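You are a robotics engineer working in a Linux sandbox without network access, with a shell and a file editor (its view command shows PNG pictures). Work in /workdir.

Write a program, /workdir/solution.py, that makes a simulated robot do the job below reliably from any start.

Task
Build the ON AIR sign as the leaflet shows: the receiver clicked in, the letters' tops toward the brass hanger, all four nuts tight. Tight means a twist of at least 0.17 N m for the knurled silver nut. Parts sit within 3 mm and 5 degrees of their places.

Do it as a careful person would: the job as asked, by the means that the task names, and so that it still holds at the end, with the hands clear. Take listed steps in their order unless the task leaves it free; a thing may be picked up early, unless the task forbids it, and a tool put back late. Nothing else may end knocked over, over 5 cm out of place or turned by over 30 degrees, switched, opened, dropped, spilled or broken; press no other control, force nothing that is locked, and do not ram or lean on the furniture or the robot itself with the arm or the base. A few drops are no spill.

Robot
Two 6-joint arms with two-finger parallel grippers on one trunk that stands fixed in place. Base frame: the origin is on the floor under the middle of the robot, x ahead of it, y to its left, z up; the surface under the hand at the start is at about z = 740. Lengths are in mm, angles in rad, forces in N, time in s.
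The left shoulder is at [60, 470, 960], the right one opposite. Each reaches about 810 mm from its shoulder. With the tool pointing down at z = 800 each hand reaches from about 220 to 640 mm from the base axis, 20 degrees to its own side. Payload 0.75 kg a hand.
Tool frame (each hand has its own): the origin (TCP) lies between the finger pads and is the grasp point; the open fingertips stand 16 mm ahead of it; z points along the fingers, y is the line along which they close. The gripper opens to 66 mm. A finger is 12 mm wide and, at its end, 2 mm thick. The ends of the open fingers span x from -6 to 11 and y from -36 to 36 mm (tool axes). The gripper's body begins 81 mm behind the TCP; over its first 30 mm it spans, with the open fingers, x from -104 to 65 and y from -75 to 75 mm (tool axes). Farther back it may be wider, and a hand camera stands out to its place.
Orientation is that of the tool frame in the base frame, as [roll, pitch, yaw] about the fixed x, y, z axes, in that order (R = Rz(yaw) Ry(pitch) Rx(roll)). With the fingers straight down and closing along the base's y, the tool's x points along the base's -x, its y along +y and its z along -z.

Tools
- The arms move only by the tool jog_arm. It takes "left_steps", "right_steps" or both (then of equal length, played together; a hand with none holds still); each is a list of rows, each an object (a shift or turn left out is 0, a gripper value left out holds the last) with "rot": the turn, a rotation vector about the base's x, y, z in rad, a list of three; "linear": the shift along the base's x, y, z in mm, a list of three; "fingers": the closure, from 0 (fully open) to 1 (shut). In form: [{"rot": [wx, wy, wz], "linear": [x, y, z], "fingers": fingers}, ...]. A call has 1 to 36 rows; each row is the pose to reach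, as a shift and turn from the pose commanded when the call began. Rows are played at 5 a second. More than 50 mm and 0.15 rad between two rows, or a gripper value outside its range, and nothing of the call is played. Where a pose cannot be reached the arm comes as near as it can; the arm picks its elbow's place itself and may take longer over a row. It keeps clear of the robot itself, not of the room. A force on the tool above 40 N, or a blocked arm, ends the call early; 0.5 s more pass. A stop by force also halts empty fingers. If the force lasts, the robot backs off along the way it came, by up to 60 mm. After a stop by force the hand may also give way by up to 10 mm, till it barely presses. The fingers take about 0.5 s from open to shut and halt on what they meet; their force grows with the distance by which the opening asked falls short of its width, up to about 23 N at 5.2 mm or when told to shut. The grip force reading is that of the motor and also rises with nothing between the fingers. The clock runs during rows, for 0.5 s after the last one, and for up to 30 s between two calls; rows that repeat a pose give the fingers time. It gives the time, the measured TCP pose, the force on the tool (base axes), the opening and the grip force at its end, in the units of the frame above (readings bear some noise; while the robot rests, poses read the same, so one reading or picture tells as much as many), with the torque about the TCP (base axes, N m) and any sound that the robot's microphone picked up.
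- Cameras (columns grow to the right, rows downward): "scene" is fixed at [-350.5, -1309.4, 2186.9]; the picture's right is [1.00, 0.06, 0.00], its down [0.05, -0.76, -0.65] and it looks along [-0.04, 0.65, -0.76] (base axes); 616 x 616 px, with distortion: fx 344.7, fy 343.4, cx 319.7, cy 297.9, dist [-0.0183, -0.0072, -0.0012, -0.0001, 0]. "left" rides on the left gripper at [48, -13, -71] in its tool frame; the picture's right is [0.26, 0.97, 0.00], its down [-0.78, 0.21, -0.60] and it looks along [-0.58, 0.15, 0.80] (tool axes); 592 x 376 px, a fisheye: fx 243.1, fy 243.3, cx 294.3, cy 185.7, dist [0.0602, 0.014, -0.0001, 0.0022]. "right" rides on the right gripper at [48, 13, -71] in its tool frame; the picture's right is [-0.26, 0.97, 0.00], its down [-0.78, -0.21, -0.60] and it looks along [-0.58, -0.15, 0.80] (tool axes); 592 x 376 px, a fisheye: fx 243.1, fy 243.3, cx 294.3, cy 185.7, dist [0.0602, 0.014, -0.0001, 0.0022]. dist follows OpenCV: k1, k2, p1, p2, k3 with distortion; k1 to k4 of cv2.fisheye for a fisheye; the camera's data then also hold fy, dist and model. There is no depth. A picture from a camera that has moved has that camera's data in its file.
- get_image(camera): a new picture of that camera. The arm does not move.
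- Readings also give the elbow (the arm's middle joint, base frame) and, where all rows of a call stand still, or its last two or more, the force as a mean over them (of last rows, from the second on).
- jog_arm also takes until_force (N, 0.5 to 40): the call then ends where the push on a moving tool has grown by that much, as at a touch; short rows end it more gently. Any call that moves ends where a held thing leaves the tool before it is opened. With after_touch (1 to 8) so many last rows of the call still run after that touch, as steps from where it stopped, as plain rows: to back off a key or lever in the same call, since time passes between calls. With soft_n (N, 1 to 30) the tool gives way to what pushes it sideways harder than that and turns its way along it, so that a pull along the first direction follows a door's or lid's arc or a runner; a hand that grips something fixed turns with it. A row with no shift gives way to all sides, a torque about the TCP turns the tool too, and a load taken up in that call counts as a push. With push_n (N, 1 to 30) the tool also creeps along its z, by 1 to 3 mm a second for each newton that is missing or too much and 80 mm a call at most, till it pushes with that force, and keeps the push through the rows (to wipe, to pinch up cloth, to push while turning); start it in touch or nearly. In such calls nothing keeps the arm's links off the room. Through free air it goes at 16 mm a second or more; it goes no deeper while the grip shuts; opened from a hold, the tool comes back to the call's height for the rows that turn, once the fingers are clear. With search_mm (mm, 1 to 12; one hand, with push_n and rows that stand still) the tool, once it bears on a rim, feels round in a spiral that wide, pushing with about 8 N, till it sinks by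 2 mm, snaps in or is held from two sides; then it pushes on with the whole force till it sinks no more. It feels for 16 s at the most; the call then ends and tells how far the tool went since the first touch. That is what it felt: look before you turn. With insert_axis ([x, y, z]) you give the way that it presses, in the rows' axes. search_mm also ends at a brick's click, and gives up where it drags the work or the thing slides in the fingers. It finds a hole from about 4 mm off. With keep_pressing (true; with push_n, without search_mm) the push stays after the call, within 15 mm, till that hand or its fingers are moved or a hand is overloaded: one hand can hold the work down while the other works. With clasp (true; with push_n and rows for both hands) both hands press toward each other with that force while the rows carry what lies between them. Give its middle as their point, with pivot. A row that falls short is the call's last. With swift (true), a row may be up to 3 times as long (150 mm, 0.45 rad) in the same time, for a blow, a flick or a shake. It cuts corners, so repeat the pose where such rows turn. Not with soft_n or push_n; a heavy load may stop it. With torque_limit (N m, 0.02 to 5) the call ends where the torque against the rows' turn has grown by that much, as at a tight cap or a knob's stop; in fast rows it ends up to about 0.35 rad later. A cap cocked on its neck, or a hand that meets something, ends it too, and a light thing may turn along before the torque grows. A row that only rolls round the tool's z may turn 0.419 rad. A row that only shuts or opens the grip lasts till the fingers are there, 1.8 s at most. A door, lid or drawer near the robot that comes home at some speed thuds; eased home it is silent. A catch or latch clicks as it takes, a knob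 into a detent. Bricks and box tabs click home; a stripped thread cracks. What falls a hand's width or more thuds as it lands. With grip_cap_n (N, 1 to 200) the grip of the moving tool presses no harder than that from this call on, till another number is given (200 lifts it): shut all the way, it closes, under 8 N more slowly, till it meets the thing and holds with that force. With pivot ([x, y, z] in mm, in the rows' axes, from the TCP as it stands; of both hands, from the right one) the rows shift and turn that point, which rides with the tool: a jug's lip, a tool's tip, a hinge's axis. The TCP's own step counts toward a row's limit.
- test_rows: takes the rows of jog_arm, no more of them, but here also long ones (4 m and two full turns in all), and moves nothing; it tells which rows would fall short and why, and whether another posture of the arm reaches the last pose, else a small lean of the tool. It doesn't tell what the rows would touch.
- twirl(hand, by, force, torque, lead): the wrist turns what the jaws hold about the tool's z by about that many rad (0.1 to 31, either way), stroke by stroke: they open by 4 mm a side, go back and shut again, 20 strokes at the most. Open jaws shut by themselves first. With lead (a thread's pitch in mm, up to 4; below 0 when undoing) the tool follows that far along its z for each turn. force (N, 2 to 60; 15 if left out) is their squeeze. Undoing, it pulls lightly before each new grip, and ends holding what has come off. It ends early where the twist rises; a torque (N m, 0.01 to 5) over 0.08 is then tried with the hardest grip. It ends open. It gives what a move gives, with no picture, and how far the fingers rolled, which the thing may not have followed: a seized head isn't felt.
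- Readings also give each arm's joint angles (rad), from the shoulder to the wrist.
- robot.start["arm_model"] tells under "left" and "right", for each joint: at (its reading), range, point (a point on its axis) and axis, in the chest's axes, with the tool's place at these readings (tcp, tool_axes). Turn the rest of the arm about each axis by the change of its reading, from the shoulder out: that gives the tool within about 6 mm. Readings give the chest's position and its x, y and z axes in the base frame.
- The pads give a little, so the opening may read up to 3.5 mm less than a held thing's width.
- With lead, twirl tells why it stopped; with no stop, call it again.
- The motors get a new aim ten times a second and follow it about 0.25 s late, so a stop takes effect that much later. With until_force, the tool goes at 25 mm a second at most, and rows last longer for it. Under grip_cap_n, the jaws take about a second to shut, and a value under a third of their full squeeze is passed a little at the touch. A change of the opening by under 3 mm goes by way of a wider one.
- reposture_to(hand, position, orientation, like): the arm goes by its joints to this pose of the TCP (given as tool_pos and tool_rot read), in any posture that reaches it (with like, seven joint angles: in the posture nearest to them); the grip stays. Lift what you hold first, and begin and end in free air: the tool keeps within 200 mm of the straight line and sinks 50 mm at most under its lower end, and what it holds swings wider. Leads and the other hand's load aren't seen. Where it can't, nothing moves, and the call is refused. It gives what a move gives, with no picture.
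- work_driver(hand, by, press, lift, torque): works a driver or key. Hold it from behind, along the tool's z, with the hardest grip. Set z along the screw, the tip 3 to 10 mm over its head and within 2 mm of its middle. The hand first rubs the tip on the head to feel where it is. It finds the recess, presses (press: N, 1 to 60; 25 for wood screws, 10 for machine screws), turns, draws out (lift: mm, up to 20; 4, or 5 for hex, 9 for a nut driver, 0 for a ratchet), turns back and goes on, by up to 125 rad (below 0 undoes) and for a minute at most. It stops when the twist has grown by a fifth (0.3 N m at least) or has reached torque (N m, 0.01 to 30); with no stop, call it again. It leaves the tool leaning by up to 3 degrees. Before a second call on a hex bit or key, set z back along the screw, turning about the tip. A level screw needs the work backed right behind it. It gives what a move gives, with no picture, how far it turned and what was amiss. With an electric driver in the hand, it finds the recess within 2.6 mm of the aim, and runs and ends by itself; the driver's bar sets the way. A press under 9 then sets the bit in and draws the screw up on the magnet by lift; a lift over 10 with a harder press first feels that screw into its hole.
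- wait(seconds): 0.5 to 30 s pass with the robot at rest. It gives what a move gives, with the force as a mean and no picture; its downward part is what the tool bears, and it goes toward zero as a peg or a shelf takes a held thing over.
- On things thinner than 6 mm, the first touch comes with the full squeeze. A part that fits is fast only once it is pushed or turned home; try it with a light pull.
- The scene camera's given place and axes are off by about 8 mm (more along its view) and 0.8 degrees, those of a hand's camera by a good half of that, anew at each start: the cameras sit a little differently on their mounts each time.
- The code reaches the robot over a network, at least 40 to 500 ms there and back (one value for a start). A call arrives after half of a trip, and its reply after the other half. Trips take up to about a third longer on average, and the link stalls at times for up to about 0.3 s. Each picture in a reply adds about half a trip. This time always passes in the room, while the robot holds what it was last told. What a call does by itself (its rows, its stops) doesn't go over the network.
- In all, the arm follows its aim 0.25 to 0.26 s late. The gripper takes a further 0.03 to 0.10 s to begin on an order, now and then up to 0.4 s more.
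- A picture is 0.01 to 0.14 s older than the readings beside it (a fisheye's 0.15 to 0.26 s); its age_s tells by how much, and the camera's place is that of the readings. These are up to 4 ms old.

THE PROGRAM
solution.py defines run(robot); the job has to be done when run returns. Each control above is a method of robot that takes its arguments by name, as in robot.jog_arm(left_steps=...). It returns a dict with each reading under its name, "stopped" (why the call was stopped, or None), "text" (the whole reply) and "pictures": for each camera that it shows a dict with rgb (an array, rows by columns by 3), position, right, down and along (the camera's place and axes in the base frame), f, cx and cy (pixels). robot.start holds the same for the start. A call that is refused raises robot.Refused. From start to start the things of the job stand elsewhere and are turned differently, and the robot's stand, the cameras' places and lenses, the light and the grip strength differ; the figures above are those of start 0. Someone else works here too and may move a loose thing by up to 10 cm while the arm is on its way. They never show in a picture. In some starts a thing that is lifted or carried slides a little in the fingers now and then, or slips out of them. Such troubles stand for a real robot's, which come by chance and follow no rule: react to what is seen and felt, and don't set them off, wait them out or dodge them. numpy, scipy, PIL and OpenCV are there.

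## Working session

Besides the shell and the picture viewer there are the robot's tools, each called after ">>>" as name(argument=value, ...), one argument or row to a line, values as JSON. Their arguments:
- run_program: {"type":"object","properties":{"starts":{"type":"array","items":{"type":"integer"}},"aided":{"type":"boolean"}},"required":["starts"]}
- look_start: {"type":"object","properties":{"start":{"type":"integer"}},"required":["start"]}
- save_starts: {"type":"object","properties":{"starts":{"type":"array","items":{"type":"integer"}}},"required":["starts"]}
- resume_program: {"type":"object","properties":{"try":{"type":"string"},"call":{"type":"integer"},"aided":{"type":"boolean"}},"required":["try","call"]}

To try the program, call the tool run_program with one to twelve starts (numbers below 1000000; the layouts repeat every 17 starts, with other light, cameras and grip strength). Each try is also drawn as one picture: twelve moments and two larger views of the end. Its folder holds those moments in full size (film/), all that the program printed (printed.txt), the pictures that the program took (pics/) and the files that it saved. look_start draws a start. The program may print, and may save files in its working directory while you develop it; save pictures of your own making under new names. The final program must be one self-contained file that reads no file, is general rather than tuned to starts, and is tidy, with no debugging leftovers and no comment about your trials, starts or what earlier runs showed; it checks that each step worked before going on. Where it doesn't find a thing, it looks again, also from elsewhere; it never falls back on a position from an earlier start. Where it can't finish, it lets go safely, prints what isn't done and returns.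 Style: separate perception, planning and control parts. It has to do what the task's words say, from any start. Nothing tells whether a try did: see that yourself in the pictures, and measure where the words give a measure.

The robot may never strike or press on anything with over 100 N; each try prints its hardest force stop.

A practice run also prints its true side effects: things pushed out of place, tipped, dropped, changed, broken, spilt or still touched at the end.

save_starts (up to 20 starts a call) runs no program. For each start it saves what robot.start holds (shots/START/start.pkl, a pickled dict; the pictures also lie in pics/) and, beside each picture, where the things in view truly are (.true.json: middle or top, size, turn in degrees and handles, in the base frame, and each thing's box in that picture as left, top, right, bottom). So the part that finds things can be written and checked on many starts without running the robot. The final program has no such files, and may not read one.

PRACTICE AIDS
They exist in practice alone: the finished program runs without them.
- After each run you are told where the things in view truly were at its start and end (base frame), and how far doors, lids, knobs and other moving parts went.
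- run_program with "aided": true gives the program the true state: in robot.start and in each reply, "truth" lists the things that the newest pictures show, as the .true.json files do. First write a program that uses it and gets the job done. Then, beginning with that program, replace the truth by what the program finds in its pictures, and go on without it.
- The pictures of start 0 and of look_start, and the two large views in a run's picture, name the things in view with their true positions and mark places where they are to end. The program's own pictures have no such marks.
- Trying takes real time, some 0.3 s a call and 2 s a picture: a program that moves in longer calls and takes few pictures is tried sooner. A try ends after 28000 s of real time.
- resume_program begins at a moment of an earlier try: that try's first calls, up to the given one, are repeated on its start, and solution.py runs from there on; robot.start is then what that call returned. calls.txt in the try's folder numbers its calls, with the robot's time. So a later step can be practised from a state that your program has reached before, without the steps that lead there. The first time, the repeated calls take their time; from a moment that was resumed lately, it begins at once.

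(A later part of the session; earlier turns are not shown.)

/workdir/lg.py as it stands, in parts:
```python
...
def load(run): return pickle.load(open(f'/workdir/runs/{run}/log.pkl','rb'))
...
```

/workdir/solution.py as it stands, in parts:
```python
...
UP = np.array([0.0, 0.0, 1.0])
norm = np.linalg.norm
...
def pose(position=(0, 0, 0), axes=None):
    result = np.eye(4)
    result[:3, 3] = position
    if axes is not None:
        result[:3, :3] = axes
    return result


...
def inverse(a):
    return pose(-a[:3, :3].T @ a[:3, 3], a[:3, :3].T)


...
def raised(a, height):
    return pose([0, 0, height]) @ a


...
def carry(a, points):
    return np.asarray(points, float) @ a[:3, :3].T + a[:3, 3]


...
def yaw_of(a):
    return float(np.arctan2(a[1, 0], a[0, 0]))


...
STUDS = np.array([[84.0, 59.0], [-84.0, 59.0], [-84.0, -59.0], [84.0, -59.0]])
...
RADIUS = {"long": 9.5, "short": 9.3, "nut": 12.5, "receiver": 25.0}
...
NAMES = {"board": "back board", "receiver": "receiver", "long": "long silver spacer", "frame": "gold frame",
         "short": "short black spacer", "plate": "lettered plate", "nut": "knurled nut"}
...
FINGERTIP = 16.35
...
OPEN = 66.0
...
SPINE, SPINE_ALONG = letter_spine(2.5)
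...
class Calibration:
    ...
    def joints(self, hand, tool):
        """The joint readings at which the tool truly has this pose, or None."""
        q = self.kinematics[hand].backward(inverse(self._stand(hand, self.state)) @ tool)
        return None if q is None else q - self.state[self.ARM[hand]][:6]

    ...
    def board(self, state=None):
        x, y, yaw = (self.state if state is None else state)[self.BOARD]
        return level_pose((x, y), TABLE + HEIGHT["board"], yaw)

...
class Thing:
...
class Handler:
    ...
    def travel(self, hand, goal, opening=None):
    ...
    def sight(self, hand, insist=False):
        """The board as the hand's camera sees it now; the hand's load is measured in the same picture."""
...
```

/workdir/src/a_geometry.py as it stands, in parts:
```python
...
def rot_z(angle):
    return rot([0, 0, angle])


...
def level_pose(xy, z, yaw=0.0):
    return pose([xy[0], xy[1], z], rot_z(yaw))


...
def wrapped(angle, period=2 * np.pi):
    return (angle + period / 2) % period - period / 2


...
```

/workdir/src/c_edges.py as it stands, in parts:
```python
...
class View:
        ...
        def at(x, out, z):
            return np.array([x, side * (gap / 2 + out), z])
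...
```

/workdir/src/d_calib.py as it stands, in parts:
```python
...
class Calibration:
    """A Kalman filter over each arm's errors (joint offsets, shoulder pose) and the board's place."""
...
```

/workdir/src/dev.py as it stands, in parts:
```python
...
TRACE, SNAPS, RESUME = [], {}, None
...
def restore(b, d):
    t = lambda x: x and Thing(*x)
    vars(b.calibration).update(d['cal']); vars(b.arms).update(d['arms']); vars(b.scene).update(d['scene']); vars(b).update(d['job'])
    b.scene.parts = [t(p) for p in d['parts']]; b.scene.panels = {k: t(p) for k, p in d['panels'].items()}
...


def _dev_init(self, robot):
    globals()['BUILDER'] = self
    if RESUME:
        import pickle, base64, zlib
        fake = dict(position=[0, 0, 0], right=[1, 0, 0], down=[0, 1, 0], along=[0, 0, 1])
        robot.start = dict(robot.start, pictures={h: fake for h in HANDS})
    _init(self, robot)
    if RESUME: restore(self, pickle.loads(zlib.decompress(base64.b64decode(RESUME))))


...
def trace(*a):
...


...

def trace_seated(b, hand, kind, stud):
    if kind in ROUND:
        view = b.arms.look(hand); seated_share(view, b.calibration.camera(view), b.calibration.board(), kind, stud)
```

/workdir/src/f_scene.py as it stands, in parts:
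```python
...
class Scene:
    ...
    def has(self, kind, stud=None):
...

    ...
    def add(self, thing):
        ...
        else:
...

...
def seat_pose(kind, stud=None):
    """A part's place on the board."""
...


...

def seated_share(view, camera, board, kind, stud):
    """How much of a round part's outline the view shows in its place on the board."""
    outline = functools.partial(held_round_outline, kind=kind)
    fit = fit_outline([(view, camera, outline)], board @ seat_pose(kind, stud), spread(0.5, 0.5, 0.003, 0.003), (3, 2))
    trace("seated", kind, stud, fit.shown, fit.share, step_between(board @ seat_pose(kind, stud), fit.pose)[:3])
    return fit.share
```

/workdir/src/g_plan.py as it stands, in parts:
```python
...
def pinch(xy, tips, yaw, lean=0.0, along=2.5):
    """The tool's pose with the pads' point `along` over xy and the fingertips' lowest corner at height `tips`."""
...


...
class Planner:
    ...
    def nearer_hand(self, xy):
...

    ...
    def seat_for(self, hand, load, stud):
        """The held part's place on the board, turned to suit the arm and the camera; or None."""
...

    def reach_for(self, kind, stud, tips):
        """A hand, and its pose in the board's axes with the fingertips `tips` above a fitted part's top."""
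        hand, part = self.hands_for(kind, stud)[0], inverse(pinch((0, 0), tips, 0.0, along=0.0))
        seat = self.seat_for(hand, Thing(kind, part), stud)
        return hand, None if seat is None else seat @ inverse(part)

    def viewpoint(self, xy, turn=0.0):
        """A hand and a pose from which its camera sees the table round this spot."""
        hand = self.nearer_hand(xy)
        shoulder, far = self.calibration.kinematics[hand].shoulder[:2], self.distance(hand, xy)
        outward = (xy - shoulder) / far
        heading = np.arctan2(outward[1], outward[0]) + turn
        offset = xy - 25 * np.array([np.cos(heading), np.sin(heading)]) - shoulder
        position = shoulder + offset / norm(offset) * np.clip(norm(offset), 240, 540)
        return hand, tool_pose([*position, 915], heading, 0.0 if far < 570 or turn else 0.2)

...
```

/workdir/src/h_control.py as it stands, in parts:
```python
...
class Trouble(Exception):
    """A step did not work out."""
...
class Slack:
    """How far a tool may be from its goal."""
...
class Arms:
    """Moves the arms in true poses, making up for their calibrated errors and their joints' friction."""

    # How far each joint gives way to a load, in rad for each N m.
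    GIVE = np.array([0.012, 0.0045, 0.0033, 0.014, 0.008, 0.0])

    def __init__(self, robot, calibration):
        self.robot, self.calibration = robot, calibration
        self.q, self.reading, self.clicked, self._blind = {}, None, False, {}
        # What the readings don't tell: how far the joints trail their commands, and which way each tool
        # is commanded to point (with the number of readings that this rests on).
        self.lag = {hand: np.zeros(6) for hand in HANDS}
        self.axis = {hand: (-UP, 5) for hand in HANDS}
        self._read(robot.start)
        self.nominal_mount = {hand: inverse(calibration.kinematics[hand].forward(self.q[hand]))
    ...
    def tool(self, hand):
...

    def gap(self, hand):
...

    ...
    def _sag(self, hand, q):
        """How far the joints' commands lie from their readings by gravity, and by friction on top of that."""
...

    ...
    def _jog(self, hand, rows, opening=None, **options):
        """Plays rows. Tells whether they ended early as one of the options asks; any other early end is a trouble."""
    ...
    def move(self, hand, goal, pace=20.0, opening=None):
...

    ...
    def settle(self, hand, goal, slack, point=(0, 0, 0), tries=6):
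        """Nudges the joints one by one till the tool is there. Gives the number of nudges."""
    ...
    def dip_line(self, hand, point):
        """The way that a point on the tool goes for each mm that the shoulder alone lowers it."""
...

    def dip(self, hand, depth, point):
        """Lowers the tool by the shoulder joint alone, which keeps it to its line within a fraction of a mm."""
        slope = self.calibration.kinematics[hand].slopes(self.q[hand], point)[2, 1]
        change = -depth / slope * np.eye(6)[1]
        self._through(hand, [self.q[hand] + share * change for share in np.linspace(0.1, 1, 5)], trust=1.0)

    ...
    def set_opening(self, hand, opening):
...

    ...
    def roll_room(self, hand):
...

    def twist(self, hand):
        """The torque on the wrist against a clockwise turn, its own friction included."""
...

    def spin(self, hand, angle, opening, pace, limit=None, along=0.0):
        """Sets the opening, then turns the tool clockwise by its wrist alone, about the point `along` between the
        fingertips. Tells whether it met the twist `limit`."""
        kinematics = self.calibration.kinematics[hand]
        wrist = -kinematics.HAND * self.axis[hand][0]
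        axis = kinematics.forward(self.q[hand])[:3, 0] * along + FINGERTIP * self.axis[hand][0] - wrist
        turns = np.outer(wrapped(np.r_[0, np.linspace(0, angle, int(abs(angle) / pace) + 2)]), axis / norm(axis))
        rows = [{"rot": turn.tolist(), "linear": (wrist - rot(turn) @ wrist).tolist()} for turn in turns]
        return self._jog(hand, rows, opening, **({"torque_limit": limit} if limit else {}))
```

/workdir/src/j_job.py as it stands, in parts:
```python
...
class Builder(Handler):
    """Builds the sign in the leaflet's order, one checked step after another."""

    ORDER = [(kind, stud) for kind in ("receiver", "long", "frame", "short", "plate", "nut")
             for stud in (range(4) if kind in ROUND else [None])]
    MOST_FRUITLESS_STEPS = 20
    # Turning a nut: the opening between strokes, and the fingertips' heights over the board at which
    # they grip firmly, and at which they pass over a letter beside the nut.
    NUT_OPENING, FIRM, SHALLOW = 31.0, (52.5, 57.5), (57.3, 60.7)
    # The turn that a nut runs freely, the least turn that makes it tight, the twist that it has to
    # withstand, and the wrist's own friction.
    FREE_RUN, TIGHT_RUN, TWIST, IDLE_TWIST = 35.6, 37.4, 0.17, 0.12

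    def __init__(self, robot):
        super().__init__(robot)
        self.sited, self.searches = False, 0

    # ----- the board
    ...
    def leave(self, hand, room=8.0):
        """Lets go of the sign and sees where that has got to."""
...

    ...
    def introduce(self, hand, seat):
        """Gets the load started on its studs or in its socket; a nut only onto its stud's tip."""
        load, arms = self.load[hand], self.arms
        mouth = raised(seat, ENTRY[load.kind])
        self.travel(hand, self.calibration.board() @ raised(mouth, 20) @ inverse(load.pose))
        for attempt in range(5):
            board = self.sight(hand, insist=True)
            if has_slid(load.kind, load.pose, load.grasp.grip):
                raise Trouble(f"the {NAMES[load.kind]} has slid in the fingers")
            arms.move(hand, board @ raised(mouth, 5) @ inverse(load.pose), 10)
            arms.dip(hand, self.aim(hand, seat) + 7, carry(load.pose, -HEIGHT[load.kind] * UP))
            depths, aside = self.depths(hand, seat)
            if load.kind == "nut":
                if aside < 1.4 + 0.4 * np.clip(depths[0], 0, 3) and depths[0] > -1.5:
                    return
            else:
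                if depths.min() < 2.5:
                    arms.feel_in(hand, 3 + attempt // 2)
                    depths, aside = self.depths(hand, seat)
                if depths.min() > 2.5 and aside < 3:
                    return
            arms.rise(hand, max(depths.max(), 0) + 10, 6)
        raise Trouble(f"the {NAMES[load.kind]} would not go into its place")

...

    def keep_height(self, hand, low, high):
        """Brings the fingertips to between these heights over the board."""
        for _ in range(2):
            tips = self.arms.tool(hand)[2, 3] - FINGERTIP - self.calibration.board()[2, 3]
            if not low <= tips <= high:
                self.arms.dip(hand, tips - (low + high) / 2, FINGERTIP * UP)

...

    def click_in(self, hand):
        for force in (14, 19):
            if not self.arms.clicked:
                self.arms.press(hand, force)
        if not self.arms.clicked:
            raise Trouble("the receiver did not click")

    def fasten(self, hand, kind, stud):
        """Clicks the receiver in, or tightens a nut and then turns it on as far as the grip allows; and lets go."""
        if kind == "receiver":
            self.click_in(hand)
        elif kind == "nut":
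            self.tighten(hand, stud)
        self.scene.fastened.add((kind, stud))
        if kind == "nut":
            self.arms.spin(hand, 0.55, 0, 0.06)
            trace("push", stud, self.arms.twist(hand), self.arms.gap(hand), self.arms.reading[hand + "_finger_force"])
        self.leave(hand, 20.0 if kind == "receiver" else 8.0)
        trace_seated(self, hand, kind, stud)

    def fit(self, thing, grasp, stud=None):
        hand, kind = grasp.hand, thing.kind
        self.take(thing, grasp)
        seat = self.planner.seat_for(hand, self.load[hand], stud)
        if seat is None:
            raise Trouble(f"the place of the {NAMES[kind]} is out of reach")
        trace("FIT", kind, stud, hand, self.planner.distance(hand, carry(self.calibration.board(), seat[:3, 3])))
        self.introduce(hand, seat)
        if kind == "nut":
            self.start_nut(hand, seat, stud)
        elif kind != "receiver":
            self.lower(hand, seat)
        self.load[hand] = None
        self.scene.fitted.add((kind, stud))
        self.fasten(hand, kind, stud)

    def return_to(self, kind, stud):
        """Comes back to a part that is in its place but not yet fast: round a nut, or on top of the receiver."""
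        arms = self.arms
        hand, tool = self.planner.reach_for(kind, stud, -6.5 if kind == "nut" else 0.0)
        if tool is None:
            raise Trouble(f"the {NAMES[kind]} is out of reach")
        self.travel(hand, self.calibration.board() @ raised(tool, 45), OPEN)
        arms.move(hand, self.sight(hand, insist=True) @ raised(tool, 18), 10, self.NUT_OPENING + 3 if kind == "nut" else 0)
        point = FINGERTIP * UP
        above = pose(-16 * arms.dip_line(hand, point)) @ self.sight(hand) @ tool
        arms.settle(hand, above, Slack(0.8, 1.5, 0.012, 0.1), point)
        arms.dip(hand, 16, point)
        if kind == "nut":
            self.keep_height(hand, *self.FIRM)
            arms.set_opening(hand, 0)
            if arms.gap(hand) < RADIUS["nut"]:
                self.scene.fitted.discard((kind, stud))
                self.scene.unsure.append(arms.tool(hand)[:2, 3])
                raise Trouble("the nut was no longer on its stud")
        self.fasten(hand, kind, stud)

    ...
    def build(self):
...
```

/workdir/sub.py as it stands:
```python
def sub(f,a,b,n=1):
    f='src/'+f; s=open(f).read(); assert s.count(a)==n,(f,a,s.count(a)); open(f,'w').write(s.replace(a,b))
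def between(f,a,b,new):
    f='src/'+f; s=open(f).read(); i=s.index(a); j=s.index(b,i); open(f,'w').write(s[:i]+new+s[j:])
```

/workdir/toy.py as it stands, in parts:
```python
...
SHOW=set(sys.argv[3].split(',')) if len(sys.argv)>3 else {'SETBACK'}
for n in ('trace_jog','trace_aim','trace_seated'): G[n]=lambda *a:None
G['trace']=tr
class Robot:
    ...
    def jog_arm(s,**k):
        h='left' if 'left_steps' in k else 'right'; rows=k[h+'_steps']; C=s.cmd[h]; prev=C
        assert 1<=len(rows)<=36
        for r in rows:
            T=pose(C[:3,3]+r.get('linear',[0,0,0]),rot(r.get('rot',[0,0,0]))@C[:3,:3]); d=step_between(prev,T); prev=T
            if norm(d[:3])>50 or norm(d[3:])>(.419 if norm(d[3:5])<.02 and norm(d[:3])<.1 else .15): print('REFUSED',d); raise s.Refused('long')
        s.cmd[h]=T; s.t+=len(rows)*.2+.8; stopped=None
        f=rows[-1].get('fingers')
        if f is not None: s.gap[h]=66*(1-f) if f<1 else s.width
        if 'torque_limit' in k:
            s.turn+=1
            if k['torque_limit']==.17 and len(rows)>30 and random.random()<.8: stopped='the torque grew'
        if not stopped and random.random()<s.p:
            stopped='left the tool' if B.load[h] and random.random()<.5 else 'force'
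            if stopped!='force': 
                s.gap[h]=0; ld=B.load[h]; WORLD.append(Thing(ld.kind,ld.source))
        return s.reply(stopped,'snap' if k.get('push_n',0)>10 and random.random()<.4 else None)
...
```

```bash
cd /workdir; cat > tmp/e.py <<'EOF'
from sub import *
sub('h_control.py','''        return self._jog(hand, rows, opening, **({"torque_limit": limit} if limit else {}))
''','''        stopped = self._jog(hand, rows, opening, **({"torque_limit": limit} if limit else {}))
        friction = self._sag(hand, self.q[hand])[1] * self.SHOULDER
        self.lag[hand] = np.clip(self.lag[hand], -friction, friction)
        return stopped
''')
sub('h_control.py','''    GIVE = np.array([0.012, 0.0045, 0.0033, 0.014, 0.008, 0.0])
''','''    GIVE = np.array([0.012, 0.0045, 0.0033, 0.014, 0.008, 0.0])
    SHOULDER = np.eye(6)[1]
''')
sub('h_control.py','''        change = -depth / slope * np.eye(6)[1]
''','''        change = -depth / slope * self.SHOULDER
''')
sub('g_plan.py','''                if load.kind == "nut":
                    room = self.calibration''','''                if self.scene.has("nut", stud):
                    cost += 8 * np.maximum(0.75 - self.roll_window(hand, board @ tool, stud), 0).sum()
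                elif load.kind == "nut":
                    room = self.calibration''')
between('g_plan.py','    def reach_for(self','    def viewpoint(','''    def roll_window(self, hand, tool, stud):
        """How far open fingers round a nut can turn clockwise, and anticlockwise, and still keep off the letters."""
        room = self.calibration.kinematics[hand].roll_room(self.calibration.joints(hand, tool))
        letters = SPINE[norm(SPINE - STUDS[stud], axis=1) < 31] - STUDS[stud]
        closing = yaw_of(inverse(self.calibration.board()) @ tool) + np.pi / 2
        ahead = (closing - np.arctan2(letters[:, 1], letters[:, 0])) % np.pi
        clear = [turn.min(initial=np.inf) - 0.55 for turn in (ahead, np.pi - ahead)]
        return np.minimum(np.subtract(room, (0.6, 0)), clear)

    def reach_for(self, kind, stud, tips, along):
        """A hand, and its pose in the board's axes with the fingertips' point `along` at `tips` over a fitted part."""
        hand = self.nearer_hand(carry(self.calibration.board(), seat_pose(kind, stud)[:3, 3]))
        part = inverse(pinch((0, 0), tips, 0.0, along=along))
        seat = self.seat_for(hand, Thing(kind, part), stud)
        return hand, None if seat is None else seat @ inverse(part)

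''')
between('j_job.py','    # Turning a nut: the opening','    # The turn that a nut runs','''    # Turning a nut: the opening between strokes, the middle of the fingertips along the tool's x,
    # and the heights over the board between which they are kept.
    NUT_OPENING, TIP_MIDDLE, TIP_HEIGHTS = 35.0, 3.5, (52.3, 58.0)
''')
between('j_job.py','    def keep_height(','    def click_in(','''    def keep_height(self, hand):
        low, high = self.TIP_HEIGHTS
        for _ in range(2):
            tips = self.arms.tool(hand)[2, 3] - FINGERTIP - self.calibration.board()[2, 3]
            if not low <= tips <= high:
                self.arms.dip(hand, tips - (low + high) / 2, FINGERTIP * UP)

    def wind_back(self, hand, stud):
        """Opens the fingers and turns them back round the nut."""
        arms = self.arms
        arms.set_opening(hand, self.NUT_OPENING)
        self.keep_height(hand)
        angle = self.planner.roll_window(hand, arms.tool(hand), stud)[1]
        if arms.spin(hand, -angle, self.NUT_OPENING, 0.4, 0.2, self.TIP_MIDDLE):
            raise Trouble("the open fingers met something")

    def stroke(self, hand, stud, angle, pace):
        """Grips the nut and turns it. Tells whether it withstood the twist."""
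        arms, room = self.arms, self.arms.roll_room(hand)[0]
        angle = min(angle, self.planner.roll_window(hand, arms.tool(hand), stud)[0])
        stopped = arms.spin(hand, angle, 0, pace, self.TWIST, self.TIP_MIDDLE)
        if arms.gap(hand) < RADIUS["nut"]:
            raise Trouble("the fingers slipped off the nut")
        self.scene.nut_turns[stud] += room - arms.roll_room(hand)[0]
        trace("stroke", stud, pace, self.scene.nut_turns[stud], arms.tool(hand)[:3, 3], arms.gap(hand), arms.twist(hand))
        return stopped or arms.twist(hand) > self.IDLE_TWIST + self.TWIST

    def tighten(self, hand, stud):
        """Runs a nut down, then turns it slowly till it withstands the twist; twice over if that comes early."""
        turns, withstood = self.scene.nut_turns, False
        for _ in range(26):
            self.wind_back(hand, stud)
            again, free = withstood, self.FREE_RUN - turns[stud]
            if free > 0.4 and not again:
                withstood = self.stroke(hand, stud, free, 0.4)
                continue
            withstood = self.stroke(hand, stud, 3.6, 0.11)
            if withstood and (again or turns[stud] > self.TIGHT_RUN):
                return
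        raise Trouble("the nut would not get tight")

''')
sub('j_job.py','''self.arms.spin(hand, 0.55, 0, 0.06)''','''self.arms.spin(hand, 0.55, 0, 0.06, along=self.TIP_MIDDLE)''')
sub('j_job.py','''        trace_seated(self, hand, kind, stud)
''','')
sub('j_job.py','''        self.scene.fitted.add((kind, stud))
        self.fasten(hand, kind, stud)
''','''        self.scene.fitted.add((kind, stud))
        if kind == "nut":
            self.leave(hand)
        else:
            self.fasten(hand, kind, stud)
''')
between('j_job.py','''        hand, tool = self.planner.reach_for(''','''            arms.set_opening(hand, 0)
            if arms.gap(hand) < RADIUS''','''        hand, tool = self.planner.reach_for(kind, stud, -7.5 if kind == "nut" else 0.0, self.TIP_MIDDLE)
        if tool is None:
            raise Trouble(f"the {NAMES[kind]} is out of reach")
        trace("RETURN", kind, stud, hand)
        self.travel(hand, self.calibration.board() @ raised(tool, 45), OPEN)
        arms.move(hand, self.sight(hand, insist=True) @ raised(tool, 18), 10, self.NUT_OPENING + 3 if kind == "nut" else 0)
        point = np.array([self.TIP_MIDDLE, 0, FINGERTIP])
        for _ in range(2):
            above = pose(-16 * arms.dip_line(hand, point)) @ self.sight(hand) @ tool
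            if arms.settle(hand, above, Slack(0.8, 1.5, 0.012, 0.1), point, tries=3) == 0:
                break
        arms.dip(hand, 16 + arms.tool(hand)[2, 3] - above[2, 3], point)
        if kind == "nut":
            self.keep_height(hand)
''')
s=open('src/f_scene.py').read(); s=s[:s.index('def seated_share(')]; open('src/f_scene.py','w').write(s)
s=open('src/dev.py').read(); s=s[:s.index('def trace_seated(')]
s=s.replace("    if RESUME: restore(self, pickle.loads(zlib.decompress(base64.b64decode(RESUME))))","    if RESUME: restore(self, pickle.loads(zlib.decompress(base64.b64decode(RESUME)))[round(float(robot.start['t']))])")
open('src/dev.py','w').write(s)
EOF
python3 -c "exec(open('tmp/e.py').read())"
cat > build.sh <<'EOF'
#!/bin/bash
# ./build.sh ["RUN:CALL RUN:CALL .." [extra.py]] -> dev build with recorder (optionally with snapshots for resume_program, keyed by time)
cd /workdir; cat src/[a-z]_*.py src/dev.py > solution.py
if [ -n "$1" ]; then python - $1 <<'P'
import pickle,sys,zlib,base64,re
D={}
for a in sys.argv[1:]:
    run,call=a.split(':'); S=pickle.load(open(f'runs/{run}/snaps.pkl','rb'))
    t=[float(l.split()[-1]) for l in open(f'runs/{run}/trace.txt') if re.match(call+' (STEP|SETBACK)',l)][0]
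    for k in (-1,0,1,2,3): D[round(t)+k]=S[int(call)]
open('solution.py','a').write('\nRESUME = %r\n'%base64.b64encode(zlib.compress(pickle.dumps(D,protocol=4))).decode())
P
fi
[ -n "$2" ] && cat $2 >> solution.py
python -c "import ast;ast.parse(open('solution.py').read())"; true
EOF
sed -i "s/'trace_jog','trace_aim','trace_seated'/'trace_jog','trace_aim'/; s/(.419 if norm(d\[3:5\])<.02 and norm(d\[:3\])<.1 else .15)/(.419 if norm(d[3:5])<.03 and norm(d[:3])<2 else .15)/; s/len(rows)>30 and random.random()<.8/len(rows)>17 and random.random()<.8/" toy.py
grep -n "on_letter" src/*.py; timeout 500 python3 toy.py "[2,7]" 0 SETBACK,stroke,RETURN 2>&1 | tail -60 | cut -c1-150; head -3 runs/014_start213/calls.txt; sed -n 598,602p runs/014_start213/calls.txt | cut -c1-150
```

```text
src/c_edges.py:129:def on_letter(xy, margin):
src/c_edges.py:144:        within = on_letter(at, 1.5)
src/c_edges.py:219:    return edges[~np.any([on_letter(crossing(eye, beside, z), 0) for z in np.linspace(LETTER_FOOT, LETTER_AXIS, 3)], axis=0)]
src/e_find.py:65:        on, around = on_letter(local, 1.5), within((70, 62))
stroke 2 0.11 541.1783465303236 [408.03 -48.37 825.96] 24 0.09994334178888169
stroke 2 0.11 542.408479227049 [408.03 -48.37 825.96] 24 0.0999432963525509
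stroke 2 0.11 543.6386143921977 [408.03 -48.37 825.96] 24 0.0999432508921394
stroke 2 0.11 544.8687520255932 [408.02 -48.37 825.96] 24 0.09994320540764741
stroke 2 0.11 546.098892127059 [408.02 -48.37 825.96] 24 0.0999431598990751
RETURN nut 2 right
stroke 2 0.11 547.3292166302396 [408.09 -48.35 825.96] 24 0.09994429040377954
stroke 2 0.11 548.5592974347551 [408.09 -48.35 825.96] 24 0.09994424548821618
stroke 2 0.11 549.7893807112955 [408.09 -48.35 825.96] 24 0.09994420052931696
stroke 2 0.11 551.0194664595757 [408.09 -48.35 825.96] 24 0.09994415554634647
stroke 2 0.11 552.249554679419 [408.08 -48.35 825.96] 24 0.0999441105393049
stroke 2 0.11 553.4796453706491 [408.08 -48.35 825.96] 24 0.09994406550819243
stroke 2 0.11 554.7097385330894 [408.08 -48.35 825.96] 24 0.09994402045300921
stroke 2 0.11 555.9398341665637 [408.07 -48.36 825.96] 24 0.09994397537375554
stroke 2 0.11 557.169932270896 [408.07 -48.36 825.96] 24 0.09994393027043147
stroke 2 0.11 558.4000328459099 [408.07 -48.36 825.96] 24 0.09994388514303718
stroke 2 0.11 559.6301358914294 [408.06 -48.36 825.96] 24 0.09994383999157291
stroke 2 0.11 560.8602414072787 [408.06 -48.36 825.96] 24 0.09994379481603877
stroke 2 0.11 562.0903493932819 [408.06 -48.36 825.96] 24 0.09994374961643497
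stroke 2 0.11 563.3204598492633 [408.06 -48.36 825.96] 24 0.09994370439276165
stroke 2 0.11 564.5505727750472 [408.05 -48.36 825.96] 24 0.09994365914501893
stroke 2 0.11 565.7806881704579 [408.05 -48.36 825.96] 24 0.09994361387320713
stroke 2 0.11 567.0108060353201 [408.05 -48.36 825.96] 24 0.09994356857732628
stroke 2 0.11 568.2409263694583 [408.04 -48.36 825.96] 24 0.09994352325737652
stroke 2 0.11 569.4710491726972 [408.04 -48.36 825.96] 24 0.09994347791335806
stroke 2 0.11 570.7011744448615 [408.04 -48.36 825.96] 24 0.09994343254527101
stroke 2 0.11 571.9313021857762 [408.03 -48.36 825.96] 24 0.09994338715311557
stroke 2 0.11 573.161432395266 [408.03 -48.37 825.96] 24 0.09994334173689186
stroke 2 0.11 574.3915650731561 [408.03 -48.37 825.96] 24 0.0999432962966
stroke 2 0.11 575.6217002192716 [408.03 -48.37 825.96] 24 0.0999432508322402
stroke 2 0.11 576.8518378334376 [408.02 -48.37 825.96] 24 0.09994320534381256
stroke 2 0.11 578.0819779154793 [408.02 -48.37 825.96] 24 0.09994315983131723
RETURN nut 2 right
stroke 2 0.11 579.3123024057561 [408.09 -48.35 825.96] 24 0.09994429043430536
stroke 2 0.11 580.5423831975521 [408.09 -48.35 825.96] 24 0.09994424551496107
stroke 2 0.11 581.772466461161 [408.09 -48.35 825.96] 24 0.09994420055229308
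stroke 2 0.11 583.0025521962993 [408.09 -48.35 825.96] 24 0.09994415556556577
stroke 2 0.11 584.2326404027921 [408.08 -48.35 825.96] 24 0.09994411055477924
stroke 2 0.11 585.4627310804644 [408.08 -48.35 825.96] 24 0.09994406551993355
stroke 2 0.11 586.6928242291416 [408.08 -48.35 825.96] 24 0.09994402046102889
stroke 2 0.11 587.9229198486489 [408.07 -48.36 825.96] 24 0.09994397537806536
stroke 2 0.11 589.1530179388117 [408.07 -48.36 825.96] 24 0.09994393027104298
stroke 2 0.11 590.3831184994553 [408.07 -48.36 825.96] 24 0.09994388513996201
stroke 2 0.11 591.6132215304054 [408.06 -48.36 825.96] 24 0.09994383998482245
stroke 2 0.11 592.8433270314875 [408.06 -48.36 825.96] 24 0.09994379480562443
stroke 2 0.11 594.0734350025274 [408.06 -48.36 825.96] 24 0.09994374960236806
stroke 2 0.11 595.3035454433507 [408.06 -48.36 825.96] 24 0.09994370437505343
stroke 2 0.11 596.5336583537834 [408.05 -48.36 825.96] 24 0.09994365912368063
stroke 2 0.11 597.7637737336512 [408.05 -48.36 825.96] 24 0.09994361384824975
stroke 2 0.11 598.9938915827802 [408.05 -48.36 825.96] 24 0.09994356854876091
stroke 2 0.11 600.2240119009964 [408.04 -48.36 825.96] 24 0.09994352322521421
stroke 2 0.11 601.454134688126 [408.04 -48.36 825.96] 24 0.09994347787760971
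stroke 2 0.11 602.6842599439951 [408.04 -48.36 825.96] 24 0.09994343250594753
stroke 2 0.11 603.9143876684301 [408.03 -48.36 825.96] 24 0.09994338711022774
stroke 2 0.11 605.1445178612571 [408.03 -48.37 825.96] 24 0.09994334169045044
stroke 2 0.11 606.3746505223027 [408.03 -48.37 825.96] 24 0.09994329624661573
stroke 2 0.11 607.6047856513933 [408.03 -48.37 825.96] 24 0.09994325077872361
stroke 2 0.11 608.8349232483554 [408.02 -48.37 825.96] 24 0.09994320528677425
stroke 2 0.11 610.0650633130157 [408.02 -48.37 825.96] 24 0.09994315977076773
7 undone 2 {'the nut would not get tight': 19}  t 4918 cpu 17
1 4.1 s jog_arm
2 7.6 s jog_arm
3 9.1 s jog_arm
598 1105.0 s jog_arm
599 1106.5 s jog_arm
600 1106.7 s get_image
601 1110.3 s jog_arm
602 1110.5 s get_image
```

```bash
cd /workdir; python3 - <<'EOF'
from sub import *
sub('g_plan.py','cost += 8 * np.maximum(0.75','cost += 20 * np.maximum(0.75')
sub('j_job.py','for _ in range(26):','for _ in range(32):')
s=open('toy.py').read()
s=s.replace("len(rows)>17 and random.random()<.8","max(B.scene.nut_turns.values())>0 and norm(np.subtract(rows[2]['rot'],rows[1]['rot']))<.115 and random.random()<.8")
open('toy.py','w').write(s)
EOF
timeout 550 python3 toy.py "range(17)" 0 SETBACK,stroke 2>&1 > tmp/toy.txt; awk '/^stroke 2 0.4/{n++} /undone/{print $0, "strokes at stud 2:", n; n=0}' tmp/toy.txt
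```

```text
0 undone 0 {'the receiver did not click': 1}  t 1300 cpu 16 strokes at stud 2: 18
1 undone 0 {'the receiver did not click': 1}  t 1282 cpu 12 strokes at stud 2: 22
2 undone 0 {}  t 1244 cpu 14 strokes at stud 2: 18
3 undone 0 {}  t 1255 cpu 13 strokes at stud 2: 17
4 undone 0 {}  t 1302 cpu 15 strokes at stud 2: 18
5 undone 0 {}  t 1250 cpu 13 strokes at stud 2: 18
6 undone 0 {'the receiver did not click': 1}  t 1248 cpu 14 strokes at stud 2: 18
7 undone 0 {}  t 1260 cpu 14 strokes at stud 2: 18
8 undone 0 {}  t 1414 cpu 20 strokes at stud 2: 18
9 undone 0 {}  t 1393 cpu 17 strokes at stud 2: 18
10 undone 0 {}  t 1451 cpu 20 strokes at stud 2: 18
11 undone 0 {}  t 1282 cpu 16 strokes at stud 2: 18
12 undone 0 {'the receiver did not click': 1}  t 1322 cpu 14 strokes at stud 2: 18
13 undone 0 {}  t 1258 cpu 14 strokes at stud 2: 18
14 undone 0 {}  t 1220 cpu 11 strokes at stud 2: 18
15 undone 0 {}  t 1334 cpu 15 strokes at stud 2: 18
16 undone 0 {}  t 1347 cpu 19 strokes at stud 2: 18
```

```bash
cd /workdir; python3 - <<'EOF'
import pickle
st,log=pickle.load(open('runs/014_start213/log.pkl','rb')); print(log[599][0], [k for k in log[599][2]])
EOF
./build.sh "014_start213:600 014_start207:555 014_start219:538 014_start206:444 014_start212:654 014_start217:597"; ls -la solution.py
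```

```text
get_image ['stopped', 'text', 'taken', 'pictures']
-rw-r--r-- 1 agent agent 194330 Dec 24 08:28 solution.py
```

```bash
cd /workdir; for a in 213:600 207:555 219:538 206:444 212:654 217:597; do r=${a%:*}; c=${a#*:}; echo $r $(head -$c runs/014_start$r/calls.txt | grep jog_arm | tail -1); done
```

```text
213 599 1106.5 s jog_arm
207 554 1019.3 s jog_arm
219 537 877.9 s jog_arm
206 443 872.9 s jog_arm
212 653 1091.3 s jog_arm
217 596 998.0 s jog_arm
```

>>> resume_program(
  try="014_start213",
  call=599,
  aided=true,
)

```text
start 213: the program ran to its end; ended at 1840 s after 332 calls; force stops 0; side effects: none; picture: runs/016_start213/film.png
truly, at the start (base frame, mm): studded back board middle [467.0, 19.0, 774.0], turned -178.0 degrees; gold frame middle [545.0, 240.0, 757.0], turned -90.0 degrees; lettered clear plate middle [513.0, -366.0, 762.0], turned -138.0 degrees; long silver spacer middle [335.0, 174.0, 752.0], turned 68.0 degrees; short black spacer middle [625.0, -25.0, 747.0], turned 16.0 degrees; long silver spacer middle [522.0, -137.0, 752.0], turned 116.0 degrees; short black spacer middle [323.0, -157.0, 747.0], turned -12.0 degrees; long silver spacer middle [627.0, 56.0, 752.0], turned 33.0 degrees; short black spacer middle [331.0, -45.0, 747.0], turned -83.0 degrees; long silver spacer middle [364.0, -185.0, 752.0], turned 173.0 degrees; short black spacer middle [462.0, -414.0, 747.0], turned 26.0 degrees; white receiver middle [420.0, 171.0, 748.0], turned -96.0 degrees; knurled silver nut middle [312.0, 46.0, 747.0], turned 95.0 degrees; knurled silver nut middle [576.0, -133.0, 747.0], turned -61.0 degrees; knurled silver nut middle [393.0, 288.0, 747.0], turned 18.0 degrees; knurled silver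 nut middle [412.0, -183.0, 747.0], turned -37.0 degrees
truly, at the end (base frame, mm): studded back board middle [363.0, -17.0, 774.0], turned -89.0 degrees; gold frame middle [351.0, -18.0, 781.0], turned -89.0 degrees; lettered clear plate middle [351.0, -17.0, 806.0], turned -89.0 degrees; short black spacer middle [412.0, -99.0, 791.0], turned 122.0 degrees; short black spacer middle [294.0, -101.0, 791.0], turned 78.0 degrees; short black spacer middle [291.0, 66.0, 791.0], turned 145.0 degrees; long silver spacer middle [294.0, -101.0, 766.0], turned -51.0 degrees; short black spacer middle [409.0, 68.0, 791.0], turned -172.0 degrees; white receiver middle [333.0, -17.0, 763.0], turned -88.0 degrees; knurled silver nut middle [408.0, 68.0, 809.0], turned 83.0 degrees; knurled silver nut middle [412.0, -100.0, 809.0], turned -97.0 degrees; knurled silver nut middle [290.0, 66.0, 809.0], turned -101.0 degrees; knurled silver nut middle [294.0, -102.0, 809.0], turned 18.0 degrees; shipping label middle [508.0, 605.0, 815.0], turned -90.0 degrees; label feeder middle [546.0, 605.0, 777.0], turned -90.0 degrees; teal mailer right inner wall middle [415.0, 756.0, 741.0], turned to 0.0 degrees (shut 90.0, open 0.0)
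truly, parts that move: teal mailer right inner wall turns from 90 (shut) to 0 (open) degrees: 0 at the start, 0 to 0 on the way, 0 at the end
The sign is built.
```

```bash
ls /workdir/runs | tail -3
```

```text
014_start220
015_start0
016_start213
```

```bash
cd /workdir; cat > t58.py <<'EOF'
from dv import *
# per nut tightening: calls, heights, lateral wander, true nut angle at the end (aided)
def yaw_rel(r,stud):
    tr=r.get('truth') or []; bd=[t for t in tr if 'board' in t['name']]
    if not bd: return None
    y=np.radians(bd[0]['yaw']); B=level_pose(np.array(bd[0]['centre'])-rot_z(y)@[0,12,0],754,y); at=carry(B,np.r_[STUDS[stud],0])
    nuts=[t for t in tr if 'nut' in t['name'] and t['centre'][2]>800 and norm(np.array(t['centre'][:2])-at[:2])<6]
    return nuts and (nuts[0]['yaw']-bd[0]['yaw'])
for run in sys.argv[1:]:
    st,log=pickle.load(open(f'runs/{run}/log.pkl','rb')); S=pickle.load(open(f'runs/{run}/snaps.pkl','rb'))
    L=open(f'runs/{run}/trace.txt').read().split('\n'); ks=sorted(S)
    rets=[(int(l.split()[0]),int(l.split()[3]),l.split()[4]) for l in L if ' RETURN nut' in l]
    for a,stud,hand in rets:
        b=min([k for k in ks if k>a]+[len(log)]); C=Calibration(); vars(C).update(S[max(k for k in ks if k<=a)]['cal']); o=[]; p0=None; far=0; zs=[]; n=0; ys=[]; pq=None
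        for i in range(a,b):
            nm,k,r=log[i]
            if nm!='jog_arm' or hand+'_steps' not in k or 'refused' in r: continue
            q=np.array(r[hand+'_joint angles'])[[0,1,3,4,5,6]]; T=C.tool(hand,q); tip=carry(T,[3.5,0,FINGERTIP])
            rows=k[hand+'_steps']; f=rows[-1].get('fingers'); y=yaw_rel(r,stud)
            if p0 is None:
                if f==1: p0=tip; o.append('grip%.0f/%.0f'%(tip[2]-754,norm((tip-prev)[:2])))
            else:
                far=max(far,norm((tip-p0)[:2])); zs.append(tip[2]-754)
                dy='' if y is None or y==[] or py is None or py==[] else '%+d'%wrapped(py-y,360)
                if f==1 and 'torque_limit' not in k and len(rows)>5: o.append('P%.0f%s turn%s M%.2f'%(norm((tip-prev)[:2]),'X' if r[hand+'_finger_gap']<15 else '',dy,r[hand+'_moment'][2])); 
                elif f is None and not o[-1].startswith('P'): o.append('c%.0f>%.0f/%.0f'%(prev[2]-754,tip[2]-754,norm((tip-prev)[:2])))
                elif 'torque_limit' in k:
                    n+=f==1
                    if r['stopped'] or r[hand+'_finger_gap']<15: o.append(('F' if f==1 else 'b')+('X' if r[hand+'_finger_gap']<15 else '')+'!')
                    if f<1 and dy and abs(int(dy))>3: o.append('b'+dy)
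                elif o[-1].startswith('P') and f is not None: o.append('open'+dy+' final %s'%(y if y in (None,[]) else '%d'%wrapped(y,360))); break
            prev=tip; py=y
        print(run[-3:],stud,hand[0],'n',n,'far %.0f'%far,'z %.0f-%.0f'%(min(zs[:-2] or [0]),max(zs[:-2] or [0])),' '.join(o))
EOF
python3 t58.py 016_start213; grep -E "stroke|push|SETBACK|RETURN|depths" runs/016_start213/trace.txt | cut -c1-110
```

```text
213 3 r n 7 far 3 z 54-56 grip55/1 F! P1 turn+5 M0.35 open+0 final 106
213 2 l n 20 far 4 z 55-57 grip55/1 F! P1 turn+11 M0.30 open+0 final -12
213 1 l n 8 far 2 z 53-56 grip56/1 F! P1 turn+11 M0.35 open+0 final 173
213 0 r n 8 far 3 z 55-57 grip56/1 F! P1 turn+6 M0.53 open+0 final -8
22 depths [0.05] aside [-0.78 -0.4 ] F [0.9, -1.1, 11.7]
24 depths [1.82] aside [-0.65 -0.5 ] F [-1.6, -2.6, 5.9]
29 RETURN nut 3 right
44 stroke 3 0.40 9.30 [ 303.59 -106.31  825.38] 23.70 0.14
47 stroke 3 0.40 14.59 [ 302.49 -106.51  824.98] 23.70 0.20
50 stroke 3 0.40 19.86 [ 302.28 -106.7   825.17] 23.90 0.18
53 stroke 3 0.40 25.13 [ 302.28 -105.71  825.28] 23.90 0.16
56 stroke 3 0.40 30.43 [ 302.58 -107.1   825.16] 23.90 0.17
59 stroke 3 0.40 35.58 [ 302.79 -106.01  825.38] 23.50 0.13
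62 stroke 3 0.11 37.93 [ 300.88 -100.8   825.13] 23.70 -0.22
63 push 3 0.35 23.50 32.90
91 depths [0.49] aside [-0.04 -0.37] F [-2.9, 5.9, 2.8]
93 depths [1.17] aside [ 0.11 -0.96] F [-0.4, 2.1, 4.1]
98 RETURN nut 2 left
112 stroke 2 0.40 3.90 [287.54  60.25 825.83] 23.90 0.10
115 stroke 2 0.40 5.77 [287.95  60.14 825.85] 23.20 0.13
118 stroke 2 0.40 7.66 [287.64  59.95 826.33] 23.90 0.06
121 stroke 2 0.40 9.53 [288.05  61.25 825.84] 23.70 0.09
124 stroke 2 0.40 11.41 [287.44  60.75 825.73] 23.70 0.09
127 stroke 2 0.40 13.28 [288.04  60.94 825.84] 23.90 0.08
130 stroke 2 0.40 15.18 [287.75  60.45 826.74] 23.50 0.07
133 stroke 2 0.40 17.06 [287.55  60.24 826.54] 23.90 0.07
136 stroke 2 0.40 18.94 [287.95  60.74 826.54] 23.70 0.09
139 stroke 2 0.40 20.82 [288.24  61.05 826.83] 23.70 0.09
142 stroke 2 0.40 22.70 [287.85  61.15 826.94] 23.90 0.09
145 stroke 2 0.40 24.58 [288.05  61.14 826.85] 23.50 0.08
148 stroke 2 0.40 26.47 [288.55  61.65 826.74] 23.90 0.05
151 stroke 2 0.40 28.36 [288.75  62.26 826.94] 23.70 0.07
154 stroke 2 0.40 30.24 [288.15  61.76 826.63] 23.70 0.04
157 stroke 2 0.40 32.11 [288.15  62.05 826.44] 23.90 0.06
160 stroke 2 0.40 33.99 [288.46  62.54 826.15] 23.50 0.06
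163 stroke 2 0.40 35.59 [288.95  62.34 826.75] 23.90 0.07
166 stroke 2 0.11 37.48 [288.34  61.66 826.92] 23.70 0.28
169 stroke 2 0.11 38.07 [291.49  63.08 826.83] 23.50 -0.34
170 push 2 0.30 23.90 33.00
194 depths [0.49] aside [0.67 0.44] F [-1.1, 1.5, 1.5]
196 depths [0.84] aside [0.8  0.34] F [1.0, -3.1, 2.7]
201 RETURN nut 1 left
214 stroke 1 0.40 8.59 [405.87  71.18 825.61] 23.50 0.16
217 stroke 1 0.40 13.86 [405.97  71.79 824.9 ] 23.50 0.06
220 stroke 1 0.40 19.13 [407.06  72.07 824.32] 23.50 0.11
223 stroke 1 0.40 24.39 [406.67  72.58 824.83] 23.70 0.07
226 stroke 1 0.40 29.67 [406.37  72.79 824.81] 23.50 0.16
229 stroke 1 0.40 34.94 [406.76  72.58 824.61] 23.50 0.19
232 stroke 1 0.40 35.57 [409.82  74.53 824.94] 23.50 0.16
235 stroke 1 0.11 38.31 [411.56  70.61 824.68] 23.50 -0.33
236 push 1 0.34 23.90 32.80
282 depths [1.49] aside [-0.66  1.06] F [-6.5, -8.6, 0.7]
284 depths [1.05] aside [0.36 0.11] F [-6.9, -7.4, -1.8]
289 RETURN nut 0 right
303 stroke 0 0.40 7.90 [416.77 -96.72 826.61] 23.70 0.06
306 stroke 0 0.40 13.16 [416.87 -97.12 826.51] 23.70 0.08
309 stroke 0 0.40 18.43 [416.76 -97.12 826.6 ] 23.70 0.11
312 stroke 0 0.40 23.70 [417.47 -96.52 826.02] 23.50 0.12
315 stroke 0 0.40 28.96 [417.38 -98.22 825.39] 23.50 0.15
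318 stroke 0 0.40 34.24 [417.29 -97.82 825.61] 23.50 0.14
321 stroke 0 0.40 35.58 [413.73 -91.51 825.36] 23.50 0.14
324 stroke 0 0.11 38.26 [417.74 -91.33 825.07] 23.90 -0.28
325 push 0 0.54 23.70 33.50
```

View /workdir/runs/016_start213/film.png

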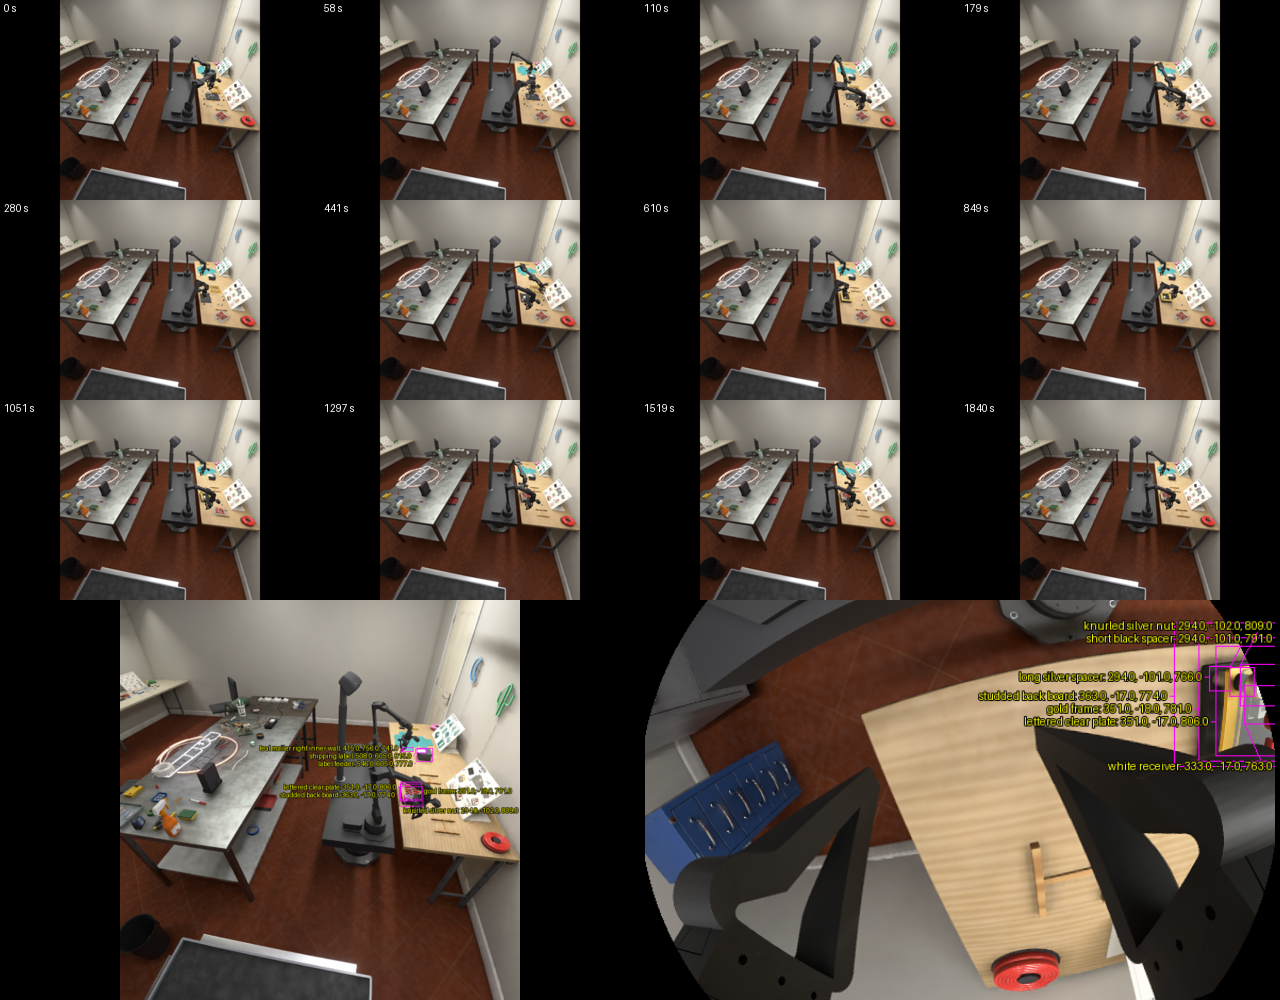

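```bash
cd /workdir; ./build.sh; grep -c truth solution.py
```

```text
0
```

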